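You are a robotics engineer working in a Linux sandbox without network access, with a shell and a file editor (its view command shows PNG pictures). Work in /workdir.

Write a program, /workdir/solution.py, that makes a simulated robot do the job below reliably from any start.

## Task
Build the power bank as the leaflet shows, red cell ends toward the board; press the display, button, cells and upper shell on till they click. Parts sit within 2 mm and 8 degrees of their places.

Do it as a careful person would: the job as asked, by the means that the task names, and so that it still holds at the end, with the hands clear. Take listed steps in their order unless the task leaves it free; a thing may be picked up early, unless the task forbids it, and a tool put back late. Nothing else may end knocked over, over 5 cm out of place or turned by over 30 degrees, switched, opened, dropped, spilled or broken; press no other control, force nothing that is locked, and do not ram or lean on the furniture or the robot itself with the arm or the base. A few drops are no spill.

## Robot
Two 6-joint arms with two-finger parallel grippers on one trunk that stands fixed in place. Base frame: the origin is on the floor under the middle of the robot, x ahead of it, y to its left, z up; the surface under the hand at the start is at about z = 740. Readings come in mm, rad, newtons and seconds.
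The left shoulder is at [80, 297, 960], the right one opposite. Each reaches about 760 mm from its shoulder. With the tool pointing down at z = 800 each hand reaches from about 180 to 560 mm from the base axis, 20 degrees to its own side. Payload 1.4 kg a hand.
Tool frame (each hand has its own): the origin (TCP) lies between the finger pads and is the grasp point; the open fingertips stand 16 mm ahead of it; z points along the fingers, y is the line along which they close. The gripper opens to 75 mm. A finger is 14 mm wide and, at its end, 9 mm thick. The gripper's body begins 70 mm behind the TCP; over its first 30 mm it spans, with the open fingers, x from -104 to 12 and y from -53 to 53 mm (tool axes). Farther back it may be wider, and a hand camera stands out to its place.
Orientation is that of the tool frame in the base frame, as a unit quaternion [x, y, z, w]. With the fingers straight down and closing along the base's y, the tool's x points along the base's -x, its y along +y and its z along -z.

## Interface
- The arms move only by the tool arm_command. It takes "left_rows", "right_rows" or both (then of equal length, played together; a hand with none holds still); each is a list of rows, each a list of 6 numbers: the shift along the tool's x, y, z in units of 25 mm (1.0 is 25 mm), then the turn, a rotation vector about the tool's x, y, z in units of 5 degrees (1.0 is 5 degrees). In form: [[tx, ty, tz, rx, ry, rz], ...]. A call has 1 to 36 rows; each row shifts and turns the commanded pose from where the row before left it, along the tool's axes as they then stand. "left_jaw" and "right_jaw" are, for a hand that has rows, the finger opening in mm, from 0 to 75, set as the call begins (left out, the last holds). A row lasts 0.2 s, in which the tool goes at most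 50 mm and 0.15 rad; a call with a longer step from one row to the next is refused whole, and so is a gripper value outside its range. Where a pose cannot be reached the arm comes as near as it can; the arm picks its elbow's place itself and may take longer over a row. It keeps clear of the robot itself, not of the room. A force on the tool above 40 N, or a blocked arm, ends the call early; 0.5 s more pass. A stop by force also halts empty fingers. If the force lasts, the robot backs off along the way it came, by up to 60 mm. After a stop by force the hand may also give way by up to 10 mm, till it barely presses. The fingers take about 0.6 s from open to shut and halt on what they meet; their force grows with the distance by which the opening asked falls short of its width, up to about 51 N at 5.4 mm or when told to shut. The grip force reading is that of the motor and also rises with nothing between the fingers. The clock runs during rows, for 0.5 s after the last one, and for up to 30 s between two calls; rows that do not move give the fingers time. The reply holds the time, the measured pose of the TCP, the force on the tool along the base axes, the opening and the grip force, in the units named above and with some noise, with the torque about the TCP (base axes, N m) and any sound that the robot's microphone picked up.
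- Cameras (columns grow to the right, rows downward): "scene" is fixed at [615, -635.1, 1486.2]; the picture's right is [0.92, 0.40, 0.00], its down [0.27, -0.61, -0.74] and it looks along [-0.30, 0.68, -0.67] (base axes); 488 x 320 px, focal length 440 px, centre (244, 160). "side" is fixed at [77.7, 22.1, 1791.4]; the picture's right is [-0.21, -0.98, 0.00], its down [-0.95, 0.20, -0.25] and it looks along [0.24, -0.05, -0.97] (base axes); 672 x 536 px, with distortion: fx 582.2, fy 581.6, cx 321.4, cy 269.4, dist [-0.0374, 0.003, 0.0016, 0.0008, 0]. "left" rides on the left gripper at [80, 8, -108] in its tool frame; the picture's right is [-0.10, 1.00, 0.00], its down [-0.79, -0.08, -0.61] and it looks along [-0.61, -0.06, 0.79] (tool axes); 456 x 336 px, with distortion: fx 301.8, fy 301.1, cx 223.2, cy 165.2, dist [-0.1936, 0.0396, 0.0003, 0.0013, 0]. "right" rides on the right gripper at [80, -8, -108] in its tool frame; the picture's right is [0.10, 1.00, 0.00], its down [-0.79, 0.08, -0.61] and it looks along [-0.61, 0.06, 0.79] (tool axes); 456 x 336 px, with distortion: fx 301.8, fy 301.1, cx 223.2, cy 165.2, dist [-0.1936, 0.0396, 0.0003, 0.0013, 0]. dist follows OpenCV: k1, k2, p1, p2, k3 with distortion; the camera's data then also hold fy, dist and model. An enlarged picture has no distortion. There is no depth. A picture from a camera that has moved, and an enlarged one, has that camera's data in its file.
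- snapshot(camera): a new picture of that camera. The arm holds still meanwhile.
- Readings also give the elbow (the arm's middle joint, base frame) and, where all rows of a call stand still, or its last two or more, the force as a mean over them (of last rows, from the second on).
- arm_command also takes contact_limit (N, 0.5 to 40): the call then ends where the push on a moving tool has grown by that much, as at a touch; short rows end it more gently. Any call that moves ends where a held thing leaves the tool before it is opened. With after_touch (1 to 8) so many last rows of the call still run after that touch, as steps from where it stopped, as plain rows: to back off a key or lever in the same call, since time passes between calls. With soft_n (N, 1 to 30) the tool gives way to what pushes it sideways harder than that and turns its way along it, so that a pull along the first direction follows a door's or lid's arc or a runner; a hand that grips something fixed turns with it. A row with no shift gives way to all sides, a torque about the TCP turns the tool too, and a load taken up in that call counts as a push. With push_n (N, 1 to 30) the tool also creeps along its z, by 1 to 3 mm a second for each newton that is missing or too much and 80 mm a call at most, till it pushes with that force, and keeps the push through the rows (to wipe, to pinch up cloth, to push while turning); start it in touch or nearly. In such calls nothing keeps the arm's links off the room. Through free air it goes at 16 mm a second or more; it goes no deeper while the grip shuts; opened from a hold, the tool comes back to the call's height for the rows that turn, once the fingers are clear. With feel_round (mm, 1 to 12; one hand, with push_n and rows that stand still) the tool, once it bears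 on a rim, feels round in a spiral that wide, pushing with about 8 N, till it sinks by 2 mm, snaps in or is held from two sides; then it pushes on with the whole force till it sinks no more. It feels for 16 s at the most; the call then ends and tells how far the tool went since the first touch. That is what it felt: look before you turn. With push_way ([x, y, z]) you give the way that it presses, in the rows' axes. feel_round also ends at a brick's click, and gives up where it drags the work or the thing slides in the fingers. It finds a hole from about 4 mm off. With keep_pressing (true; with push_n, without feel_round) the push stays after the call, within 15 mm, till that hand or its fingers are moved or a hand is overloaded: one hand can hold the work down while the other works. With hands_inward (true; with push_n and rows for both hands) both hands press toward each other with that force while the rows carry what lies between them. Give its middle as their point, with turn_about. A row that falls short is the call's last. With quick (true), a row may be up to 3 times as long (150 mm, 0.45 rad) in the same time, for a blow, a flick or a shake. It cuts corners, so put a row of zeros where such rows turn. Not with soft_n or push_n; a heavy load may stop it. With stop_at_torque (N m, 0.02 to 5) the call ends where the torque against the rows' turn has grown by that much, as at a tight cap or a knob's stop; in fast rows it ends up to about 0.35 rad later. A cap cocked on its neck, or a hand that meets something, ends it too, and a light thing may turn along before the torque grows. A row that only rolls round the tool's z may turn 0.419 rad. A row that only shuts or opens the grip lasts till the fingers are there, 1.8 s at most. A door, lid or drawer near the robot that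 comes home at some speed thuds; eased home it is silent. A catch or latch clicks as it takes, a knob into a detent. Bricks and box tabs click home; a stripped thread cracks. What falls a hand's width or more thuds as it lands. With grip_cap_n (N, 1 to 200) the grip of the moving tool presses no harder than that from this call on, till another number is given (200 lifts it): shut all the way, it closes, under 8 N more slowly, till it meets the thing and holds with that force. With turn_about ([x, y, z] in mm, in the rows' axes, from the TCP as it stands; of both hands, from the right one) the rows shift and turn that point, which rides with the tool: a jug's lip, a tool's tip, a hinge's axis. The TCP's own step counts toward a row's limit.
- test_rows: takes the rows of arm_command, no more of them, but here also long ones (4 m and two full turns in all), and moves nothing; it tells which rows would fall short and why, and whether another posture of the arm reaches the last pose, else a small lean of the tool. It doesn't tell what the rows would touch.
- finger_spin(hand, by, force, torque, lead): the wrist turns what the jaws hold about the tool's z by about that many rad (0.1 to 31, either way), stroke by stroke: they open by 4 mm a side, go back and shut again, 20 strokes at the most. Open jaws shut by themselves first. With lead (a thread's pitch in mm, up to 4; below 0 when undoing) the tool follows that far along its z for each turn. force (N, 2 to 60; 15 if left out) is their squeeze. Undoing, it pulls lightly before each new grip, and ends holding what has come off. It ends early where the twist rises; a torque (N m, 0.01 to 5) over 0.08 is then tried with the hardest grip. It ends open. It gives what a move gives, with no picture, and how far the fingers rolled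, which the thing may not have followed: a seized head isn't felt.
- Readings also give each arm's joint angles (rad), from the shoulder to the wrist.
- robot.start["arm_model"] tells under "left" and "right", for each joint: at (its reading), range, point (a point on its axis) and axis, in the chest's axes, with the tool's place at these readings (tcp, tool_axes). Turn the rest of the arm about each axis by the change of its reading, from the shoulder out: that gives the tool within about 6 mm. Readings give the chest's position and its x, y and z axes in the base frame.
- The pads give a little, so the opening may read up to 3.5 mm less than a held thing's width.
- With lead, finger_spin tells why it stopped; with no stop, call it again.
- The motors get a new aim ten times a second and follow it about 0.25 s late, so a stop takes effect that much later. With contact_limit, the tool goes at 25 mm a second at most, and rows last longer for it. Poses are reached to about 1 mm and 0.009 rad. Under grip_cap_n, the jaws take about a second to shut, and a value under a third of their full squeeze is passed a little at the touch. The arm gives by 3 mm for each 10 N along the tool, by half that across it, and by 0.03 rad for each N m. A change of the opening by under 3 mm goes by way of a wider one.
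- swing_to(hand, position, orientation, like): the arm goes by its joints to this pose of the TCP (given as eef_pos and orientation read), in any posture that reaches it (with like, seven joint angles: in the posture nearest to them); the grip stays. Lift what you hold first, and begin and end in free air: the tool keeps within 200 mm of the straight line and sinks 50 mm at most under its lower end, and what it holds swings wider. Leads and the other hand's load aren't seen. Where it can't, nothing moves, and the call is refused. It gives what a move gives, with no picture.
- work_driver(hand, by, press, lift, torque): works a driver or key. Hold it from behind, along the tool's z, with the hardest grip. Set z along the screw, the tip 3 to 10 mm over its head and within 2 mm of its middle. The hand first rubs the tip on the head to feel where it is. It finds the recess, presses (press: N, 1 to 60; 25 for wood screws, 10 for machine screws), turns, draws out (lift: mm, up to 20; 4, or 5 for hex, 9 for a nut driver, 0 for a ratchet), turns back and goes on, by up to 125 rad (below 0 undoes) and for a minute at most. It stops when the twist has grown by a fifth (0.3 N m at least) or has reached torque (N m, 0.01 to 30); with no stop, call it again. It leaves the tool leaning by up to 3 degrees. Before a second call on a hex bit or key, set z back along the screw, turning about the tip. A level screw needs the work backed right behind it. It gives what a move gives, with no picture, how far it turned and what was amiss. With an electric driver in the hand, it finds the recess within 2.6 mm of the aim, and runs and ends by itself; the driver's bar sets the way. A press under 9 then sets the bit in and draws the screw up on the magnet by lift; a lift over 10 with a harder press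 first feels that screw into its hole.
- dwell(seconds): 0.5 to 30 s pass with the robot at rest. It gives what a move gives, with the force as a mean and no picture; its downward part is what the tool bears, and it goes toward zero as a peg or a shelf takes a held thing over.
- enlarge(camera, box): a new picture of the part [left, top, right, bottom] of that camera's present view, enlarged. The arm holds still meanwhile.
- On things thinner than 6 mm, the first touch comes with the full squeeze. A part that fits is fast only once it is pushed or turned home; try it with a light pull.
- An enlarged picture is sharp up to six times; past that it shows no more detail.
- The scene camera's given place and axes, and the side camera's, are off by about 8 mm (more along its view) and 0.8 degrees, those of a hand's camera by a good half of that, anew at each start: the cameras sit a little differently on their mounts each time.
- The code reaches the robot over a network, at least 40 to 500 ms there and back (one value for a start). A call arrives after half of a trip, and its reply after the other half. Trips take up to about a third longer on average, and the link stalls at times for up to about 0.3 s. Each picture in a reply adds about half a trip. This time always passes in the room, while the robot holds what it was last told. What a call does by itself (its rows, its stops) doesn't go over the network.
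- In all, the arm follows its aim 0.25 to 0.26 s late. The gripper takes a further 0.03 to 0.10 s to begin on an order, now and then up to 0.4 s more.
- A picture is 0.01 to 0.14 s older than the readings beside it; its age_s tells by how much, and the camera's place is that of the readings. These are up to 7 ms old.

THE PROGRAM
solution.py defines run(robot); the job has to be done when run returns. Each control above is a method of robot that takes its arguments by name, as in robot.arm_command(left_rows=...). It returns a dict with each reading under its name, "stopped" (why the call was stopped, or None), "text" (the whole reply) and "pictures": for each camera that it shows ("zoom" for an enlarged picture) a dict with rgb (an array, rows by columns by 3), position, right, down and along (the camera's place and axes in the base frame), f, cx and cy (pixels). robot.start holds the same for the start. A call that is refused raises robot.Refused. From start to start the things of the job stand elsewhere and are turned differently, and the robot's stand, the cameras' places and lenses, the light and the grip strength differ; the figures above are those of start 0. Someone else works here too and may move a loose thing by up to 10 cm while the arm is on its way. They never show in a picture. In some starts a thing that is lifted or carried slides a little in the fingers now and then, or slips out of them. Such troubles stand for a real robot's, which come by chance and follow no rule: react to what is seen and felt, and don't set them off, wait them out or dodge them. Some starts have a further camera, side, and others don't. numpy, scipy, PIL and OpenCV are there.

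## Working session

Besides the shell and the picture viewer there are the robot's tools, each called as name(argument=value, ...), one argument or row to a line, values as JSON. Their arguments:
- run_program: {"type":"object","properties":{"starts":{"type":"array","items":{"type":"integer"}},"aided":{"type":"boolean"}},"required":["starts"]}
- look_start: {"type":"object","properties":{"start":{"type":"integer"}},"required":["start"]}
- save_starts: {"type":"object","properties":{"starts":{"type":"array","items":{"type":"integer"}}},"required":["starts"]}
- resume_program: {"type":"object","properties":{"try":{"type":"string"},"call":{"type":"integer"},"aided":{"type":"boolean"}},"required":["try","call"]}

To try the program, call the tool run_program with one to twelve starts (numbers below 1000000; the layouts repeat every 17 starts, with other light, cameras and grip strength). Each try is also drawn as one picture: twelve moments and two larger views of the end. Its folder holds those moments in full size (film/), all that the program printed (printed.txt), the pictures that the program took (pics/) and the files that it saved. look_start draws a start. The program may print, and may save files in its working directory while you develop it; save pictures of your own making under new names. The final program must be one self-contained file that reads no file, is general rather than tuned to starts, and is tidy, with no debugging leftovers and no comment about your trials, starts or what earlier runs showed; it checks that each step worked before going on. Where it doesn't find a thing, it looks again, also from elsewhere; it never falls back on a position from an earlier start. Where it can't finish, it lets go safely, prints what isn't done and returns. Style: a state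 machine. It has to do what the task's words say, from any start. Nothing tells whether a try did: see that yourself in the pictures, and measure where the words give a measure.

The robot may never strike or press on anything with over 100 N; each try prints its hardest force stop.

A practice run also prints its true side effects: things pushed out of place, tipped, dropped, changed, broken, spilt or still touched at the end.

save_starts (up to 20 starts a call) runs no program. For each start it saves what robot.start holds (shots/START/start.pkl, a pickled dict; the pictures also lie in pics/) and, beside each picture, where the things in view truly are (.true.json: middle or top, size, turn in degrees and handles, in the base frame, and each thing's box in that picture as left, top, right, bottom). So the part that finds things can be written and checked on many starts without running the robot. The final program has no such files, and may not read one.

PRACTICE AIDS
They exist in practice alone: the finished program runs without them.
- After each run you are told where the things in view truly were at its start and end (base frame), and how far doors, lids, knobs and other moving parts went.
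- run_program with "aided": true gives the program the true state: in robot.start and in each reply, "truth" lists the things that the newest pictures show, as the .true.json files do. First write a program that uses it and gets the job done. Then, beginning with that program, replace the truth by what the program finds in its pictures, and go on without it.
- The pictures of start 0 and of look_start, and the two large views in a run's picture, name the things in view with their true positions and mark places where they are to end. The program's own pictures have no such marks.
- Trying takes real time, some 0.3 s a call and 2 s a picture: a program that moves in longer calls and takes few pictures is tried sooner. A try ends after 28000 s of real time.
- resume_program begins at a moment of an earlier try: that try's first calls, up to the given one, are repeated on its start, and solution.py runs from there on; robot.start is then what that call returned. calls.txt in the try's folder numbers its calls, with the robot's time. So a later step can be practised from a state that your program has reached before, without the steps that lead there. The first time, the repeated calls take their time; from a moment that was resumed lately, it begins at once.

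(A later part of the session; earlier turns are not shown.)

```bash
cd /workdir && cat src/90_job*
```

```text
# ---------------------------------------------------------------------------
# The job, as a state machine: each state is a method that returns the next one
# ---------------------------------------------------------------------------

GRIP_FORCE = 20.0
HOVER = 7.0
SEAT_TOLERANCE = 1.5
PARK, PARK_LEAN = (300, 295, 1160), 48 * DEG
# Rounds of poses from which the left hand looks over the bench: position, yaw and lean. The right hand mirrors them.
SURVEYS = ((((260, 170, 1000), 0, -6), ((390, 170, 1000), 0, 0), ((465, 150, 1000), 0, 16)),
           (((290, 40, 970), -25, -8), ((270, 280, 970), 15, -8), ((410, 270, 980), 10, 6), ((430, 30, 980), -20, 8)),
           (((300, 150, 930), 30, 0), ((330, 300, 950), -20, 0), ((420, 140, 950), 25, 10), ((340, 0, 930), -45, 0)))
# Where a part does not go in, it is tried so many mm off along the tool's x and y.
NUDGES = ((0, 0), (0, 0), (1, 0), (-1, 0), (0, 0.8), (0, -0.8), (2, 0), (-2, 0))


def parked(arm):
    return hand_pose(np.multiply(PARK, (1, arm.sign, 1)), 0, PARK_LEAN)


class NoWay(Blocked):
    """A move was not begun, as the arm could not have followed it."""


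class Dropped(Exception):
    """The part has left the fingers."""


class Job:
    def __init__(self, robot):
        self.robot, self.world, self.room = robot, World(robot), Room()
        self.finder, self.planner = Finder(self.world), Planner(self.world, self.room)
        self.shell, self.seated = self.world.shell, self.world.seated
        self.busy = None        # the arm that is out over the bench
        self.move = None
        self.tries = Counter()
        self.trouble = None

    def run(self):
        state = self.start
        while state is not None:
            try:
                state = state()
            except (Blocked, Dropped, self.robot.Refused) as trouble:
                print(f"Interrupted: {trouble}")
                stops, state = self.count("stop"), self.recover
                if stops >= 12:
                    self.trouble = "the arms are stopped again and again"
                if stops >= 16:
                    break
        if self.trouble:
            left = ", ".join(kind.name for kind, _ in STEPS[len(self.seated):])
            print(f"Not done, as {self.trouble}. Still to be fitted: {left or 'nothing'}.")
        else:
            print("The power bank is built.")

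    # -- Helpers --------------------------------------------------------------

    def count(self, what):
        """Counts a try of something in the present step; gives the number of tries before it."""
        self.tries[len(self.seated), what] += 1
        return self.tries[len(self.seated), what] - 1

    def stop(self, reason):
        self.trouble = reason
        return self.finish

    def holding(self):
        return self.move is not None and self.move.thing.carrier is self.move.arm

    def slipped(self):
        return self.holding() and self.move.arm.width < (2 if self.move.grasp.rough else self.move.width - 2.5)

    def missing(self):
        """The kinds that the present step needs and of which none is known to be anywhere."""
        return [kind for kind in (LOWER, STEPS[len(self.seated)][0]) if not any(t.known for t in self.world.loose(kind))]

    def seat(self, height=0.0):
        return self.shell.pose() @ shift(z=height) @ STEPS[len(self.seated)][1]

    def hand_for(self, T):
        """The pose of the hand that holds its part at T."""
        return T @ inv(self.move.thing.node.value)

    def grip_pose(self, clear=None):
        """The hand's pose for the planned grasp, or over it with the fingertips so far clear of the part."""
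        thing, grasp = self.move.thing, self.move.grasp
        heights = thing.points()[:, 2]
        T = workable((thing.pose() @ grasp.G)[None], grasp.width, heights.min())[0][0]
        return T if clear is None else shift(z=heights.max() + clear - apply(T, TIP_CORNERS)[:, 2].min()) @ T

    def park(self):
        if self.busy is not None:
            self.travel(self.busy, parked(self.busy))
        self.busy = None

    def travel(self, arm, goal, width=None):
        if self.busy is not arm:
            self.park()
        self.busy = arm
        ways = ([arm.aim(T) for T in route] for route in self.planner.routes(arm, goal))
        way = next(filter(arm.can_follow, ways), None)
        if way is None:
            self.planner.failures.append((arm, goal))
            raise NoWay(f"the {arm.side} arm finds no way")
        arm.send(way + way[-1:], **({} if width is None else {arm.side + "_jaw": float(min(width, OPEN))}))

    def look_from(self, arm, view):
        self.travel(arm, view, None if self.world.riders(arm) else OPEN)
        picture = arm.picture()
        if not arm.knows_fingers and not self.world.riders(arm):
            self.world.find_fingers(arm, picture)
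            tips = apply(arm.pose(), box(0, (0, 6), both(42), (-14, 16))[1])
            arm.knows_fingers = self.world.find_fingers(arm, arm.picture(tips, 3))
        self.room.add(arm, picture)
        self.finder.spot(arm, picture)

    def align(self, wanted, look, points, tolerance):
        """Settles the hand on the pose wanted() till, after look(), these points of the hand are near enough."""
        arm = self.move.arm
        for attempt in range(12):
            arm.settle(wanted())
            if not look():
                return False
            error = np.linalg.norm((apply(arm.pose(), points) - apply(wanted(), points))[:, :2], axis=1).max()
            note("align", attempt, error, twist(inv(wanted()) @ arm.pose()))
            arm.retrim(1.0 if error > 3 else max(1 / (1 + 0.7 * attempt), 0.35))
            if error < tolerance * (1 + attempt / 6):
                return True
        return False

    def release_height(self):
        """How far over its seat the part has to be let go, for the fingertips to clear what is in the shell."""
        across = self.move.arm.width / 2 + np.arange(1, FINGER_THICKNESS + 1.5)
        tips = [FINGERTIP + (x, y, 0) for x in np.linspace(*both(FINGER_WIDTH / 2), 15) for y in (*across, *-across)]
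        tips = apply(inv(self.shell.pose()) @ self.hand_for(self.seat()), tips)
        sky = tips[0] + 1e5 * Z
        sunk = (1 - self.world.whole_shape(self.shell).cast(sky, tips - sky)[0].min()) * 1e5
        return max(self.move.thing.kind.release, sunk)

    def see_load(self, picture=None):
        """Feels and looks whether the part is still held as it was; tells whether it can go into the shell so."""
        thing, arm, grasp = self.move.thing, self.move.arm, self.move.grasp
        if self.slipped():
            raise Dropped(f"the {thing.kind.name} slipped out")
        seen = picture is not None and self.world.measure(arm, thing, picture, 6)
        if not (seen or self.world.see(arm, thing) or self.world.see(arm, thing, 16)):
            return False
        slid = apply(inv(thing.node.value), FINGERTIP) - apply(grasp.G, FINGERTIP)
        note("in hand", slid, rotvec(thing.node.value @ grasp.G) / DEG, self.release_height() if self.move.direct else "")
        return (self.move.direct and np.abs(slid).max() < 6 and slid[2] < 2.5
                and np.linalg.norm(rotvec(thing.node.value @ grasp.G)) < 0.3 and self.release_height() < thing.kind.entry - 2.5)

    def see_load_and_seat(self):
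        thing, arm = self.move.thing, self.move.arm
        around = apply(self.seat(), box(0, both(32), both(32), (0, 10))[1])
        picture = arm.picture(np.vstack([around, thing.points()]), 6)
        return self.see_load(picture) and self.world.measure(arm, self.shell, picture, 4)

    def let_go(self, play):
        thing, arm = self.move.thing, self.move.arm
        arm.jaws(arm.width + 1 + 2 * play)
        thing.hand_to(None)
        thing.loosen(2, 0.1, 1)
        self.rise()

    def rise(self):
        """Lifts the empty fingers straight out, then opens them to clear the view."""
        arm = self.move.arm
        arm.move_down(-24, 4)
        arm.jaws(OPEN)

    def shun(self):
        """Makes the next plans avoid the pose in which the hand is."""
        self.planner.failures.append((self.busy, self.busy.pose()))
        return self.choose

    # -- States ---------------------------------------------------------------

    def start(self):
        for arm in self.world.arms:
            self.busy = arm
            arm.swing(parked(arm))
        self.busy = None
        return self.survey

    def survey(self):
        """Looks over the whole bench; later, only till what is missing has been found."""
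        first = not self.room.drawn
        number = 0 if first else self.count("survey")
        if number > 2 * len(SURVEYS):
            return self.stop(f"the {self.missing()[0].name} was not found")
        for arm in sorted(self.world.arms, key=lambda arm: arm is not self.busy):
            for position, yaw, lean in SURVEYS[number % len(SURVEYS)]:
                view = hand_pose(np.multiply(position, (1, arm.sign, 1)), yaw * arm.sign * DEG, lean * DEG)
                if first or self.missing() and self.planner.clearance().cost(arm, view[None], OPEN)[0] < HOPELESS / 2:
                    with contextlib.suppress(NoWay):
                        self.look_from(arm, view)
        self.room.draw([thing for thing in self.world.riders(None) if first])
        return self.choose

    def choose(self):
        steps = STEPS[len(self.seated):]
        if not steps:
            return self.finish
        if self.missing() or not self.room.drawn:
            return self.survey
        if self.holding():
            return self.carry
        kind = steps[0][0]
        if self.count("plan") > 20:
            return self.stop(f"the {kind.name} did not go in")
        things = [thing for thing in self.world.loose(kind) if thing.known]
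        inside = [thing for thing in things if (np.abs(apply(inv(self.shell.pose()), thing.middle())) < (98, 30, 60)).all()]
        self.move = self.planner.plan(inside or things, steps)
        awkward = self.planner.shell_costs(self.shell.pose()[None], steps)[0]
        if awkward > AWKWARD and not inside and self.count("shift") < 4:
            better = self.planner.plan([self.shell], steps)
            if better.cost < min(4 * awkward, HOPELESS / 2):
                self.move = better
        thing = self.move.thing
        note("MOVE", thing.kind.name, self.move.arm.side, "r" if self.move.grasp.rough else thing.kind.grasps.index(self.move.grasp), self.move.direct, self.move.cost)
        if self.move.cost > HOPELESS:
            return self.stop(f"the {kind.name} is out of reach")
        alike = inv(thing.pose()) @ self.move.origin
        self.world.belief.assign(thing.node, lambda: thing.node.value @ alike)
        return self.approach

    def approach(self):
        thing, arm, planned = self.move.thing, self.move.arm, self.grip_pose()
        self.travel(arm, self.grip_pose(40), self.move.grasp.width + 36)
        if not self.finder.confirm(arm, thing):
            return self.shun if self.count("doubt") else self.choose
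        return self.grip if distance(planned, self.grip_pose()) < 10 else self.choose

    def grip(self):
        thing, arm, grasp = self.move.thing, self.move.arm, self.move.grasp
        if not self.align(lambda: self.grip_pose(HOVER), lambda: self.world.see(arm, thing), [FINGERTIP], 1.4):
            return self.shun
        crowded = self.planner.clearance(thing).finger_cost(self.grip_pose()[None], grasp.width)[0] > 5
        arm.jaws(grasp.width + (6 if crowded else 9))
        left = arm.lower_to(self.grip_pose()[2, 3])
        note("at grip", twist(inv(self.grip_pose()) @ arm.pose()))
        if left < 3:
            arm.jaws(0, GRIP_FORCE)
        note("width", arm.width)
        if not (2 if grasp.rough else grasp.width - 3.5) < arm.width < grasp.width + 1.5:
            arm.jaws(max(grasp.width, arm.width) + 9)
            thing.loosen(3, 0.15, 0.5)
            self.rise()
            return self.shun
        self.move.width = arm.width
        thing.grip(arm, grasp)
        arm.move_down(-30, 5)
        return self.carry

    def carry(self):
        """Brings the part over its seat, if it can go in as it is held."""
        thing, arm = self.move.thing, self.move.arm
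        if not (self.see_load() and self.count("carry") < 12
                and self.planner.can_seat(arm, self.hand_for(self.seat()), self.move.grasp.width)):
            return self.set_aside
        self.travel(arm, self.hand_for(self.seat(thing.kind.entry + 35)) @ shift(y=40 * (thing.kind is UPPER)))
        if not self.world.see(arm, self.shell, 10):
            self.finder.lose(arm, self.shell)
            return self.choose
        return self.insert

    def set_aside(self):
        """Sets the part down on bare bench, to take it anew."""
        thing, arm = self.move.thing, self.move.arm
        place = self.planner.place_for(self.move, STEPS[len(self.seated):])

        def down(height=0.0):
            T = workable(self.hand_for(place)[None], self.move.grasp.width, BENCH_TOP)[0][0]
            points = np.vstack([apply(thing.node.value, thing.kind.shape.points), TIP_CORNERS])
            return shift(z=BENCH_TOP + height - apply(T, points)[:, 2].min()) @ T

        self.travel(arm, down(40))
        self.see_load()
        arm.settle(down(14))
        arm.retrim()
        arm.lower_to(down(-1)[2, 3])
        self.let_go(6)
        if self.trouble:
            return self.finish
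        thing.rest(Ground())
        if self.finder.confirm(arm, thing):
            note("set aside", twist(inv(place) @ thing.pose()))
        return self.choose

    def insert(self):
        thing, arm, kind = self.move.thing, self.move.arm, self.move.thing.kind
        nudge = shift(*NUDGES[self.tries[len(self.seated), "miss"] % len(NUDGES)])
        corners = apply(thing.node.value, kind.shape.corners)

        def over(aside=0.0):
            return self.hand_for(self.seat(kind.entry + HOVER)) @ nudge @ shift(y=aside)

        if kind is UPPER:
            # It hides the lower shell, so the hand lines up beside it and goes the rest of the way by its readings.
            aligned = (self.align(lambda: over(32), self.see_load_and_seat, corners, 2.5)
                       and self.align(over, self.see_load, corners, 1.0))
        else:
            aligned = self.align(over, self.see_load_and_seat, corners, 0.7)
        if not aligned:
            return self.carry
        arm.clicked, release = False, self.release_height()
        left = arm.lower_to(self.hand_for(self.seat(release))[2, 3])
        note("down", left, twist(inv(self.seat()) @ thing.pose()), arm.push, arm.clicked)
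        if kind.click and not kind.release:
            arm.press(min(kind.click, 15), self.hand_for(self.seat(-3))[2, 3])
            note("pressed", twist(inv(self.seat()) @ thing.pose()), arm.clicked)
        if not arm.clicked and apply(inv(self.seat(release)), thing.pose()[:3, 3])[2] > 2.5:
            arm.move_down(-kind.entry - HOVER, 4)
            if self.count("miss") % 5 < 4:
                return self.insert
            self.shun()
            return self.set_aside
        self.let_go(kind.play)
        return self.inspect

    def inspect(self):
        thing, arm, kind = self.move.thing, self.move.arm, self.move.thing.kind
        seat = STEPS[len(self.seated)][1]
        error = self.world.seat_error(arm, thing, seat)
        note("INSPECT", kind.name, error, twist(inv(seat) @ thing.node.value), arm.clicked)
        if arm.clicked if kind.click else error < SEAT_TOLERANCE:
            thing.put(seat, self.shell, np.zeros(6))
            self.seated[len(self.seated)] = thing
            return self.choose
        if error < 6 and self.count("press") % 3 < 2:
            return self.press
        thing.hand_to(None)
        if error == math.inf:
            self.finder.lose(arm, thing)
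        return self.choose

    def press(self):
        """Presses on the part with the fingertips."""
        thing, arm, kind = self.move.thing, self.move.arm, self.move.thing.kind
        top = np.array([*apply(self.move.grasp.G, FINGERTIP)[:2], kind.shape.high[2]])
        axes = self.move.grasp.G[:3, :3]
        T = self.seat() @ pose(top, axes) @ shift(*-FINGERTIP) @ shift(x=-5 * (axes[2, 2] > -0.99))
        proud = max(apply(thing.pose(), top)[2] - apply(self.seat(), top)[2], 0)
        arm.jaws(6 if kind in (CELL, UPPER) else 1)
        self.align(lambda: shift(z=proud + HOVER) @ T, lambda: True, [FINGERTIP], 1.0)
        arm.lower_to(T[2, 3] + 1)
        arm.press(kind.click or 7, T[2, 3] - 4)
        note("fingertips", twist(inv(T) @ arm.pose()), arm.clicked)
        self.rise()
        return self.inspect

    def recover(self):
        arm, dropped = self.busy, self.slipped()
        if dropped:
            self.move.thing.hand_to(None)
        if arm is not None:
            if not dropped:
                self.shun()
            arm.back_off()
        if dropped:
            arm.jaws(OPEN)
            self.finder.lose(arm, self.move.thing)
        elif self.holding():
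            self.move.direct = False
        return self.finish if self.trouble else self.choose

    def finish(self):
        if self.holding():
            return self.set_aside
        self.park()


def run(robot):
    Job(robot).run()
```

```bash
cd /workdir && cat src/50_arm.py src/60_world.py
```

```text
# ---------------------------------------------------------------------------
# The arms. Joints: azimuth, shoulder, elbow, wrist pitch, wrist tilt, roll
# ---------------------------------------------------------------------------

SHOULDER = np.array([60.0, 300.0, 960.0])
SHOULDER_OUT, UPPER_ARM, FOREARM, FOREARM_BEND, WRIST_LINK = 20.0, 264.0, 252.2, 0.2402, 74.0
WRIST_IN_TOOL = np.array([-44.05, 0.0, -166.3])
JOINT_LOW = np.array([-2.4, -1.45, 0.5, -1.45, -1.4, -1.95])
JOINT_HIGH = np.array([2.4, 1.95, 2.95, 1.45, 1.4, 1.95])
JOINT_DRAG = np.array([0, 0.013, 0.010, 0.010, 0, 0])
DITHER = np.array([0.02, 0, 0, 0, 0.035, 0.04])
PLAY = np.array([1.2, 1.2, 1.2, 0.005, 0.005, 0.005])
SETTLE_DROP = 25.0
CLEAR_HEIGHT = 870.0
OPEN = 75.0


def hand_pose(position, yaw=0.0, lean=0.0):
    """Fingers down and the camera toward the robot; a lean above zero points the fingers away from the camera."""
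    return pose(position) @ turn(Z, yaw) @ turn(Y, math.pi - lean)


def tool_at(joints, sign):
    azimuth, shoulder, elbow, wrist, tilt, roll = joints.tolist()
    fore, pitch = shoulder + elbow - FOREARM_BEND, shoulder + elbow + wrist
    out = SHOULDER_OUT + UPPER_ARM * math.sin(shoulder) + FOREARM * math.sin(fore) + WRIST_LINK * math.sin(pitch)
    up = UPPER_ARM * math.cos(shoulder) + FOREARM * math.cos(fore) + WRIST_LINK * math.cos(pitch)
    axes = rot((0, 0, azimuth)) @ rot((0, pitch, 0)) @ rot((tilt, 0, 0)) @ rot((0, 0, roll))
    centre = SHOULDER * (1, sign, 1) + (out * math.cos(azimuth), out * math.sin(azimuth), up)
    return pose(centre - axes @ WRIST_IN_TOOL, axes)


def joints_for(T, sign):
    """The joints that bring the tool to a pose, or as near as the stretched arm comes; for one pose or many."""
    x, z = T[..., :3, 0], T[..., :3, 2]
    centre = T[..., :3, 3] + T[..., :3, :3] @ WRIST_IN_TOOL - SHOULDER * (1, sign, 1)
    azimuth = np.arctan2(centre[..., 1], centre[..., 0])
    c, s = np.cos(azimuth), np.sin(azimuth)
    pitch = np.arctan2(z[..., 0] * c + z[..., 1] * s, z[..., 2]) % (2 * math.pi)
    tilt = np.arcsin(np.clip(z[..., 0] * s - z[..., 1] * c, -1, 1))
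    out = np.hypot(centre[..., 0], centre[..., 1]) - SHOULDER_OUT - WRIST_LINK * np.sin(pitch)
    up = centre[..., 2] - WRIST_LINK * np.cos(pitch)
    bend = np.arccos(np.clip((out ** 2 + up ** 2 - UPPER_ARM ** 2 - FOREARM ** 2) / (2 * UPPER_ARM * FOREARM), -1, 1))
    shoulder = np.arctan2(out, up) - np.arctan2(FOREARM * np.sin(bend), UPPER_ARM + FOREARM * np.cos(bend))
    elbow = bend + FOREARM_BEND
    unrolled = np.stack([np.cos(pitch) * c, np.cos(pitch) * s, -np.sin(pitch)], -1)
    roll = np.arctan2((np.cross(unrolled, x) * z).sum(-1), (unrolled * x).sum(-1))
    return np.stack([azimuth, shoulder, elbow, pitch - shoulder - elbow, tilt, roll], -1)


def camera_mount(sign):
    position = np.array([80.0, 8.0 * sign, -108.0])
    along = unit(-4 * Z - position)
    right = unit(np.cross(along, Z))
    return pose(position, np.c_[right, np.cross(along, right), along])


def between(A, B, step=30.0, angle=0.12):
    """Poses on the straight way from A to B, B included."""
    way, swing = B[:3, 3] - A[:3, 3], rotvec(inv(A) @ B)
    count = max(1, math.ceil(max(np.linalg.norm(way) / step, np.linalg.norm(swing) / angle)))
    return [pose(A[:3, 3] + way * k / count, A[:3, :3] @ rot(swing * k / count)) for k in range(1, count + 1)]


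class Blocked(Exception):
    """A move was stopped on its way."""


class Arm:
    """One arm with its hand camera. Its methods take true poses; `command` is what the robot has been told."""

    def __init__(self, robot, belief, side):
        self.robot, self.belief, self.side = robot, belief, side
        self.sign = 1 if side == "left" else -1
        self.lens = robot.start["pictures"][side]
        self.size = np.array(np.shape(self.lens["rgb"])[1::-1])
        self.offsets = belief.add(np.zeros(6), [0.025, 0.025, 0.025, 0.04, 0.04, 0.045])
        self.sag = belief.add(np.zeros(4), [0.02, 0.02, 0.02, 0.03])
        self.play = belief.add(np.eye(4), PLAY)
        self.mount = belief.add(camera_mount(self.sign), [3.5, 3.5, 5, 0.005, 0.005, 0.005])
        self.balance = self.trim = self.joints = None
        self.clicked = self.knows_fingers = False
        self.take(robot.start)
        self.command = tool_at(self.joints, self.sign)

    def take(self, reply):
        """Takes in a reply's readings. The farther the arm has gone, the less holds of what was known of its play."""
        a = reply[self.side + "_joint angles"]
        joints = np.array([-self.sign * a[0], a[1], a[3], a[4], self.sign * (math.pi / 2 - a[5]), -self.sign * a[6]])
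        if self.joints is not None:
            keep = math.exp(-np.linalg.norm((joints - self.joints) * (4, 4, 3, 2, 2, 1)))
            self.play.value = untwist(keep * twist(self.play.value))
            self.belief.loosen(self.play, PLAY * math.sqrt(1.08 - keep ** 2), keep)
        self.joints, self.width, self.push = joints, reply[self.side + "_width"], reply[self.side + "_force"][2]
        self.listen(reply)

    def listen(self, reply):
        heard = " ".join(line for line in reply["text"].splitlines() if line.startswith("heard"))
        self.clicked |= "snap" in heard or "click" in heard

    def bend(self, joints):
        """By how much the true joints differ from their readings."""
        _, shoulder, elbow, wrist, tilt, _ = joints.tolist()
        hand = 0.5 * math.sin(shoulder + elbow + wrist)
        fore = hand + 0.85 * math.sin(shoulder + elbow - FOREARM_BEND) - 0.7
        levers = np.array([fore + 0.9 * math.sin(shoulder) - 0.5, fore, hand, 0.3 * math.sin(tilt)])
        return self.offsets.value + np.r_[0, self.sag.value * levers, 0]

    def pose(self):
        return tool_at(self.joints + self.bend(self.joints), self.sign) @ self.play.value

    def eye(self):
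        return self.pose() @ self.mount.value

    def aim(self, T, sinking=0, lead=None):
        """The command for a true pose, with what friction takes while the tool sinks (1), rises (-1) or rests (0)."""
        joints = joints_for(T, self.sign)
        if lead is None:
            lead = -self.bend(joints) if self.trim is None else self.trim
        drag = JOINT_DRAG * np.tanh((joints_for(shift(z=-1) @ T, self.sign) - joints) / 4e-4)
        return tool_at(np.clip(joints + lead + sinking * drag, JOINT_LOW - 0.04, JOINT_HIGH + 0.04), self.sign)

    def lead(self):
        """How far the command lies from where the joints truly are."""
        return joints_for(self.command, self.sign) - joints_for(self.pose(), self.sign)

    def retrim(self, gain=1.0):
        """After settling, learns how far the command has to lie from where the tool is to be."""
        self.trim = self.lead() if self.trim is None else self.trim + gain * (self.lead() - self.trim)

    def rows(self, commands):
        steps = [twist(inv(A) @ B) for A, B in zip([self.command, *commands], commands)]
        return {self.side + "_rows": (steps / np.repeat([25, 5 * DEG], 3)).tolist()}

    def can_follow(self, commands):
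        some = commands[::-1 - len(commands) // 36][::-1]
        return "every row is in reach" in self.robot.test_rows(**self.rows(some))["text"]

    def send(self, commands, **options):
        steps = []
        for T in commands:
            steps += between(steps[-1] if steps else self.command, T, 40, 0.145)
        for first in range(0, len(steps), 36):
            some = steps[first:first + 36]
            reply = self.robot.arm_command(**self.rows(some), **options)
            self.command = some[-1]
            self.take(reply)
            if reply["stopped"] or "out of reach" in reply["text"]:
                raise Blocked(f"the {self.side} arm was stopped: {reply['stopped'] or 'out of reach'}")

    def swing(self, T):
        """Goes to a pose in free air by the joints; the command is then known exactly again."""
        self.command = self.aim(T)
        self.take(self.robot.swing_to(hand=self.side, position=self.command[:3, 3].tolist(),
                                      orientation=Rotation.from_matrix(self.command[:3, :3]).as_quat().tolist()))

    def back_off(self):
        """After a stop, at which the robot has changed its command: rises clear and finds the command again."""
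        self.command = tool_at(self.joints, self.sign)
        rise = np.clip(CLEAR_HEIGHT - self.pose()[2, 3], 0, 60)
        with contextlib.suppress(Blocked):
            self.send([shift(z=rise * share) @ self.command for share in (0.1, 0.3, 0.6, 1, 1)])
        self.swing(self.pose())

    def settle(self, T):
        """Comes down onto a pose, swaying less and less, so that friction leaves the arm alike each time.

        Like all fine moves, it ends with the strain taken off the joints, which would else creep on.
        """
        rests = 1 - np.arange(25) / 24
        sinking = [joints_for(self.aim(shift(z=SETTLE_DROP * rest) @ T, 1), self.sign) for rest in rests]
        sways = [tool_at(joints + DITHER * rests[k] * (-1) ** (k // 2), self.sign) for k, joints in enumerate(sinking)]
        self.send(sways + 2 * sways[-1:] + [self.aim(T)])

    def move_down(self, depth, step=2.5):
        """Goes on straight down from a settled pose, or, for a depth below zero, straight up."""
        here, lead = self.pose(), self.lead()
        goal = shift(z=-depth) @ here
        path = [self.aim(T, math.copysign(1, depth), lead) for T in [here] + between(here, goal, step)]
        self.send(path + 2 * path[-1:] + [self.aim(goal, 0, lead)])

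    def lower_to(self, height):
        """Goes down till the tool is at this height or something holds it back; gives the mm that are left."""
        top, sent = self.pose()[2, 3], 0.0
        while (left := self.pose()[2, 3] - height) > 0.8 and sent - (top - height - left) < 8:
            step = left - 2 if left > 6 else max(left, 1.5)
            self.move_down(step)
            sent += step
        return left

    def press(self, force, lowest):
        """Pushes down till a click is heard, the force is reached or the tool has sunk too far; then eases off."""
        lead = self.lead()
        command = self.aim(self.pose(), 1, lead)
        for depth in np.arange(3, 3 * force, 3):
            if self.clicked or self.push > force or self.pose()[2, 3] < lowest:
                break
            self.send([shift(z=-depth) @ command] * 2)
        self.send(between(self.command, self.aim(self.pose(), 0, lead), 8))

    def jaws(self, width, force=200):
        self.send([self.command], **{self.side + "_jaw": float(np.clip(width, 0, OPEN))}, grip_cap_n=force)

    def pixels(self, points):
        """Where points lie in the camera's own, distorted view, in shares of its width and height."""
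        local = apply(inv(self.eye()), points)
        flat = np.clip(local[:, :2] / np.maximum(local[:, 2:], 20), -1, 1)
        square = (flat ** 2).sum(1, keepdims=True)
        k1, k2 = self.lens.get("dist", np.zeros(2))[:2]
        return ((self.lens["cx"], self.lens["cy"]) + self.lens["f"] * flat * (1 + k1 * square + k2 * square ** 2)) / self.size

    def picture(self, points=None, margin=0.0):
        """A new picture, enlarged so far that it just shows these points and so many mm about them."""
        middle, share = np.full(2, 0.5), 1.0
        if points is not None:
            pad = margin * self.lens["f"] / max(np.median(apply(inv(self.eye()), points)[:, 2]), 20) / self.size
            low, high = np.clip(self.pixels(points).min(0) - pad, 0, 1), np.clip(self.pixels(points).max(0) + pad, 0, 1)
            share = max((high - low).max(), 0.2)
            middle = np.clip((low + high) / 2, share / 2, 1 - share / 2)
        frame = np.rint(np.r_[(middle - share / 2) * self.size, (middle + share / 2) * self.size]).astype(int)
        reply = self.robot.enlarge(camera=self.side, box=frame.tolist())
        self.listen(reply)
        data = reply["pictures"]["zoom"]
        if self.balance is None:
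            self.balance = bench_tone(data["rgb"])
        return Picture(data, USUAL_BENCH_TONE if self.balance is None else self.balance, self.eye())


# ---------------------------------------------------------------------------
# The things on the bench
# ---------------------------------------------------------------------------

BENCH_TOP, MAT_THICKNESS = 740.0, 3.0
FINGER_SHAPES = [Shape([(UNKNOWN, points) for _, points in finger_solids(0) if points[:, 1].mean() * sign > 0])
                 for sign in (1, -1)]
GRIPPER_BODY = Shape([box(UNKNOWN, (-104, 15), both(60), (-100, -58))])


def hand_shapes(arm):
    hand = arm.pose()
    return [(GRIPPER_BODY, hand)] + [(shape, hand @ shift(y=sign * arm.width / 2))
                                     for shape, sign in zip(FINGER_SHAPES, (1, -1))]


@dataclass
class Ground:
    """What a thing rests on: how far that rises over the bench, and the doubt in its height and its slope."""
    rise: float = 0.0
    mm: float = 0.3
    slope: float = 0.004


class Thing:
    """A part. Its node is its pose on the bench, or in the frame of the arm or the shell that carries it."""

    def __init__(self, kind, belief):
        self.kind, self.belief = kind, belief
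        self.node = belief.add(SAME, np.zeros(6))
        self.carrier = None
        self.known = False

    def pose(self):
        return self.node.value if self.carrier is None else self.carrier.pose() @ self.node.value

    def middle(self):
        return apply(self.pose(), self.kind.shape.middle)

    def points(self):
        return apply(self.pose(), self.kind.shape.points)

    def hand_to(self, carrier):
        self.belief.assign(self.node, self.pose if carrier is None else lambda: inv(carrier.pose()) @ self.pose())
        self.carrier = carrier

    def grip(self, arm, grasp):
        """Takes in that the fingers have shut on it, and so drawn it square between them."""
        self.hand_to(arm)
        if grasp.rough:
            return self.loosen(3, 0.2, 1)
        across = np.abs(grasp.G[:3, 1])
        self.belief.loosen(self.node, np.r_[0.4 + 3 * across, 0.15 - 0.13 * across])

        def off_centre():
            D = self.node.value @ grasp.G
            return np.array([apply(D, FINGERTIP)[1], D[1, 0], D[1, 2]])

        self.belief.observe(off_centre, np.diag(np.array([0.15, 0.008, 0.015]) ** -2))

    def slack(self, mm, angle, off_plane=0.1):
        """The covariance of its sliding and turning so far between the pads or on the bench, and a share of it off them."""
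        normal = self.node.value[1 if isinstance(self.carrier, Arm) else 2, :3]
        along = np.outer(normal, normal)
        plane, visible = np.eye(3) - along, np.diag([float(axis != self.kind.spin) for axis in range(3)])
        motion = block_diag(mm * (plane + off_plane * along), angle * visible @ (along + off_plane * plane))
        motion[:3] += np.cross(self.kind.shape.middle, motion[3:].T).T
        return motion @ motion.T

    def loosen(self, *amounts):
        self.belief.loosen(self.node, self.slack(*amounts))

    def put(self, T, carrier=None, sigma=(20, 20, 20, 0.25, 0.25, 0.25)):
        """Forgets where it was and takes it to be about here."""
        self.carrier, self.known, self.node.value = carrier, True, T
        self.belief.loosen(self.node, sigma, keep=0)

    def rest(self, ground):
        """Takes in that it rests on some ground, but not in what is plainly seen to be otherwise."""
        face, points = self.kind.face_down(self.pose()), self.kind.shape.points
        foot = self.kind.shape.middle + face * ((points - self.kind.shape.middle) @ face).max()
        level = np.array([axis for axis in np.eye(3) if abs(axis @ face) < 0.5])
        sigma = np.array([ground.slope, ground.slope, ground.mm])
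        if self.kind.spin is not None and not face[self.kind.spin]:
            sigma[:2][level[:, self.kind.spin] == 0] = 0.004

        def error():
            return np.r_[level @ self.pose()[2, :3], apply(self.pose(), foot)[2] - BENCH_TOP - ground.rise]

        odd = error() ** 2 > 9 * (self.belief.spread(error).diagonal() + sigma ** 2)
        self.belief.observe(error, np.diag(1 / (sigma ** 2 + odd * error() ** 2)))


class World:
    def __init__(self, robot):
        self.belief = Belief()
        self.arms = [Arm(robot, self.belief, side) for side in ("left", "right")]
        self.things = [Thing(kind, self.belief) for kind in KINDS for _ in range(kind.number)]
        self.shell = self.things[0]
        self.seated = {}    # the things that sit in their seats, by the number of their step

    def riders(self, carrier):
        return [thing for thing in self.things if thing.known and thing.carrier is carrier]

    def loose(self, kind):
        return [thing for thing in self.things if thing.kind is kind and thing not in self.seated.values()]

    def whole_shape(self, thing):
        """A thing's shape, with all that sits in it."""
        added = [(colour, apply(rider.node.value, points)) for rider in self.seated.values() if rider.carrier is thing
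                 for colour, points in rider.kind.solids]
        return Shape(thing.kind.solids + added) if added else thing.kind.shape

    def scene(self, arm, without=None):
        """What may hide a thing from an arm's camera, or show behind it."""
        gone = [without, *(self.seated.values() if without is self.shell or not self.shell.known else ())]
        return hand_shapes(arm) + [(thing.kind.shape, thing.pose()) for thing in self.things
                                   if thing.known and thing not in gone]

    def take_in(self, arm, thing, picture, fit):
        back = inv(fit.T) @ picture.eye
        self.belief.observe(lambda: twist(back @ inv(arm.eye()) @ thing.pose()), fit.information, fit.pull)
        picture.eye = arm.eye()

    def find_fingers(self, arm, picture):
        """Learns from the fingers how the camera sits on the hand."""
        shape, picture.eye = Shape(finger_solids(arm.width)), arm.mount.value
        spread = self.belief.spread(lambda: inv(arm.mount.value))
        reach = picture.f / 130 * (1 + 2.5 * math.sqrt(spread[1, 1]))
        fit = fit_shape(picture, shape, slide_shape(picture, shape, SAME, (), reach), SAME, spread)
        if fit.support > 0.5:
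            back = inv(fit.T) @ picture.eye
            self.belief.observe(lambda: twist(back @ inv(arm.mount.value)), fit.information, fit.pull)
        picture.eye = arm.eye()
        return fit.support > 0.5

    def doubt(self, arm, thing):
        """The covariance of a thing's pose as an arm's camera sees it."""
        return self.belief.spread(lambda: inv(arm.eye()) @ thing.pose())

    def measure(self, arm, thing, picture, slack, veils=()):
        """Seeks a thing in a picture where it should be, then up to `slack` mm from there; tells whether it is found."""
        picture.eye = arm.eye()
        shape, T, others = self.whole_shape(thing), thing.pose(), [*self.scene(arm, thing), *veils]
        spread = self.doubt(arm, thing)

        def seek(mm):
            loose = spread + thing.slack(mm, min(mm / shape.reach, 0.2))
            reach = 2.5 * picture.scale(thing.middle()) * math.sqrt(loose.diagonal()[:3].max())
            return fit_shape(picture, shape, slide_shape(picture, shape, T, others, reach), T, loose, others)

        fit = seek(0.7)
        if fit.support < 0.85:
            fit = max((fit.support + 0.08, 0, fit), *((wide.support, 1, wide) for wide in [seek(slack / 2)]))[2]
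        if fit.support < 0.5 or fit.count < 15:
            return False
        stray = twist(inv(T) @ fit.T)
        if stray @ np.linalg.solve(np.eye(6) + fit.information @ spread, fit.information @ stray) > 20:
            moved = np.linalg.norm(apply(fit.T, shape.middle) - apply(T, shape.middle))
            thing.loosen(0.3 + moved, 0.005 + np.linalg.norm(stray[3:]))
        self.take_in(arm, thing, picture, fit)
        return True

    def see(self, arm, thing, slack=6.0, points=None):
        """Measures a thing in a new picture of it, or of these points."""
        margin = 3 + slack + 2 * math.sqrt(self.doubt(arm, thing).diagonal()[:3].max())
        return self.measure(arm, thing, arm.picture(thing.points() if points is None else points, margin), slack)

    def seat_error(self, arm, thing, seat):
        """How far from its seat a part shows, in mm across the line of sight; endless where it does not show there."""
        shape = thing.kind.shape
        veil = Shape([box(UNKNOWN, *zip(shape.low - 2, shape.high + 2))])
        thing.put(seat, self.shell, np.zeros(6))
        picture = arm.picture(thing.points(), 26)
        if thing.kind is not UPPER and not self.measure(arm, self.shell, picture, 6, [(veil, thing.pose())]):
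            return math.inf
        T, others, scale = thing.pose(), self.scene(arm, thing), picture.scale(thing.middle())
        fits = [fit_shape(picture, shape, start, T, thing.slack(mm, 0.03 * mm, 1), others)
                for start, mm in ((T, 1.2), (slide_shape(picture, shape, T, others, 7 * scale), 4))]
        fit = fits[fits[1].support > fits[0].support + 0.1]
        thing.loosen(3, 0.1, 1)
        if fit.support < 0.45:
            return math.inf
        self.take_in(arm, thing, picture, fit)
        moved = picture.project(apply(fit.T, shape.points)) - picture.project(apply(T, shape.points))
        return float(np.linalg.norm(moved, axis=1).max() / scale)
```

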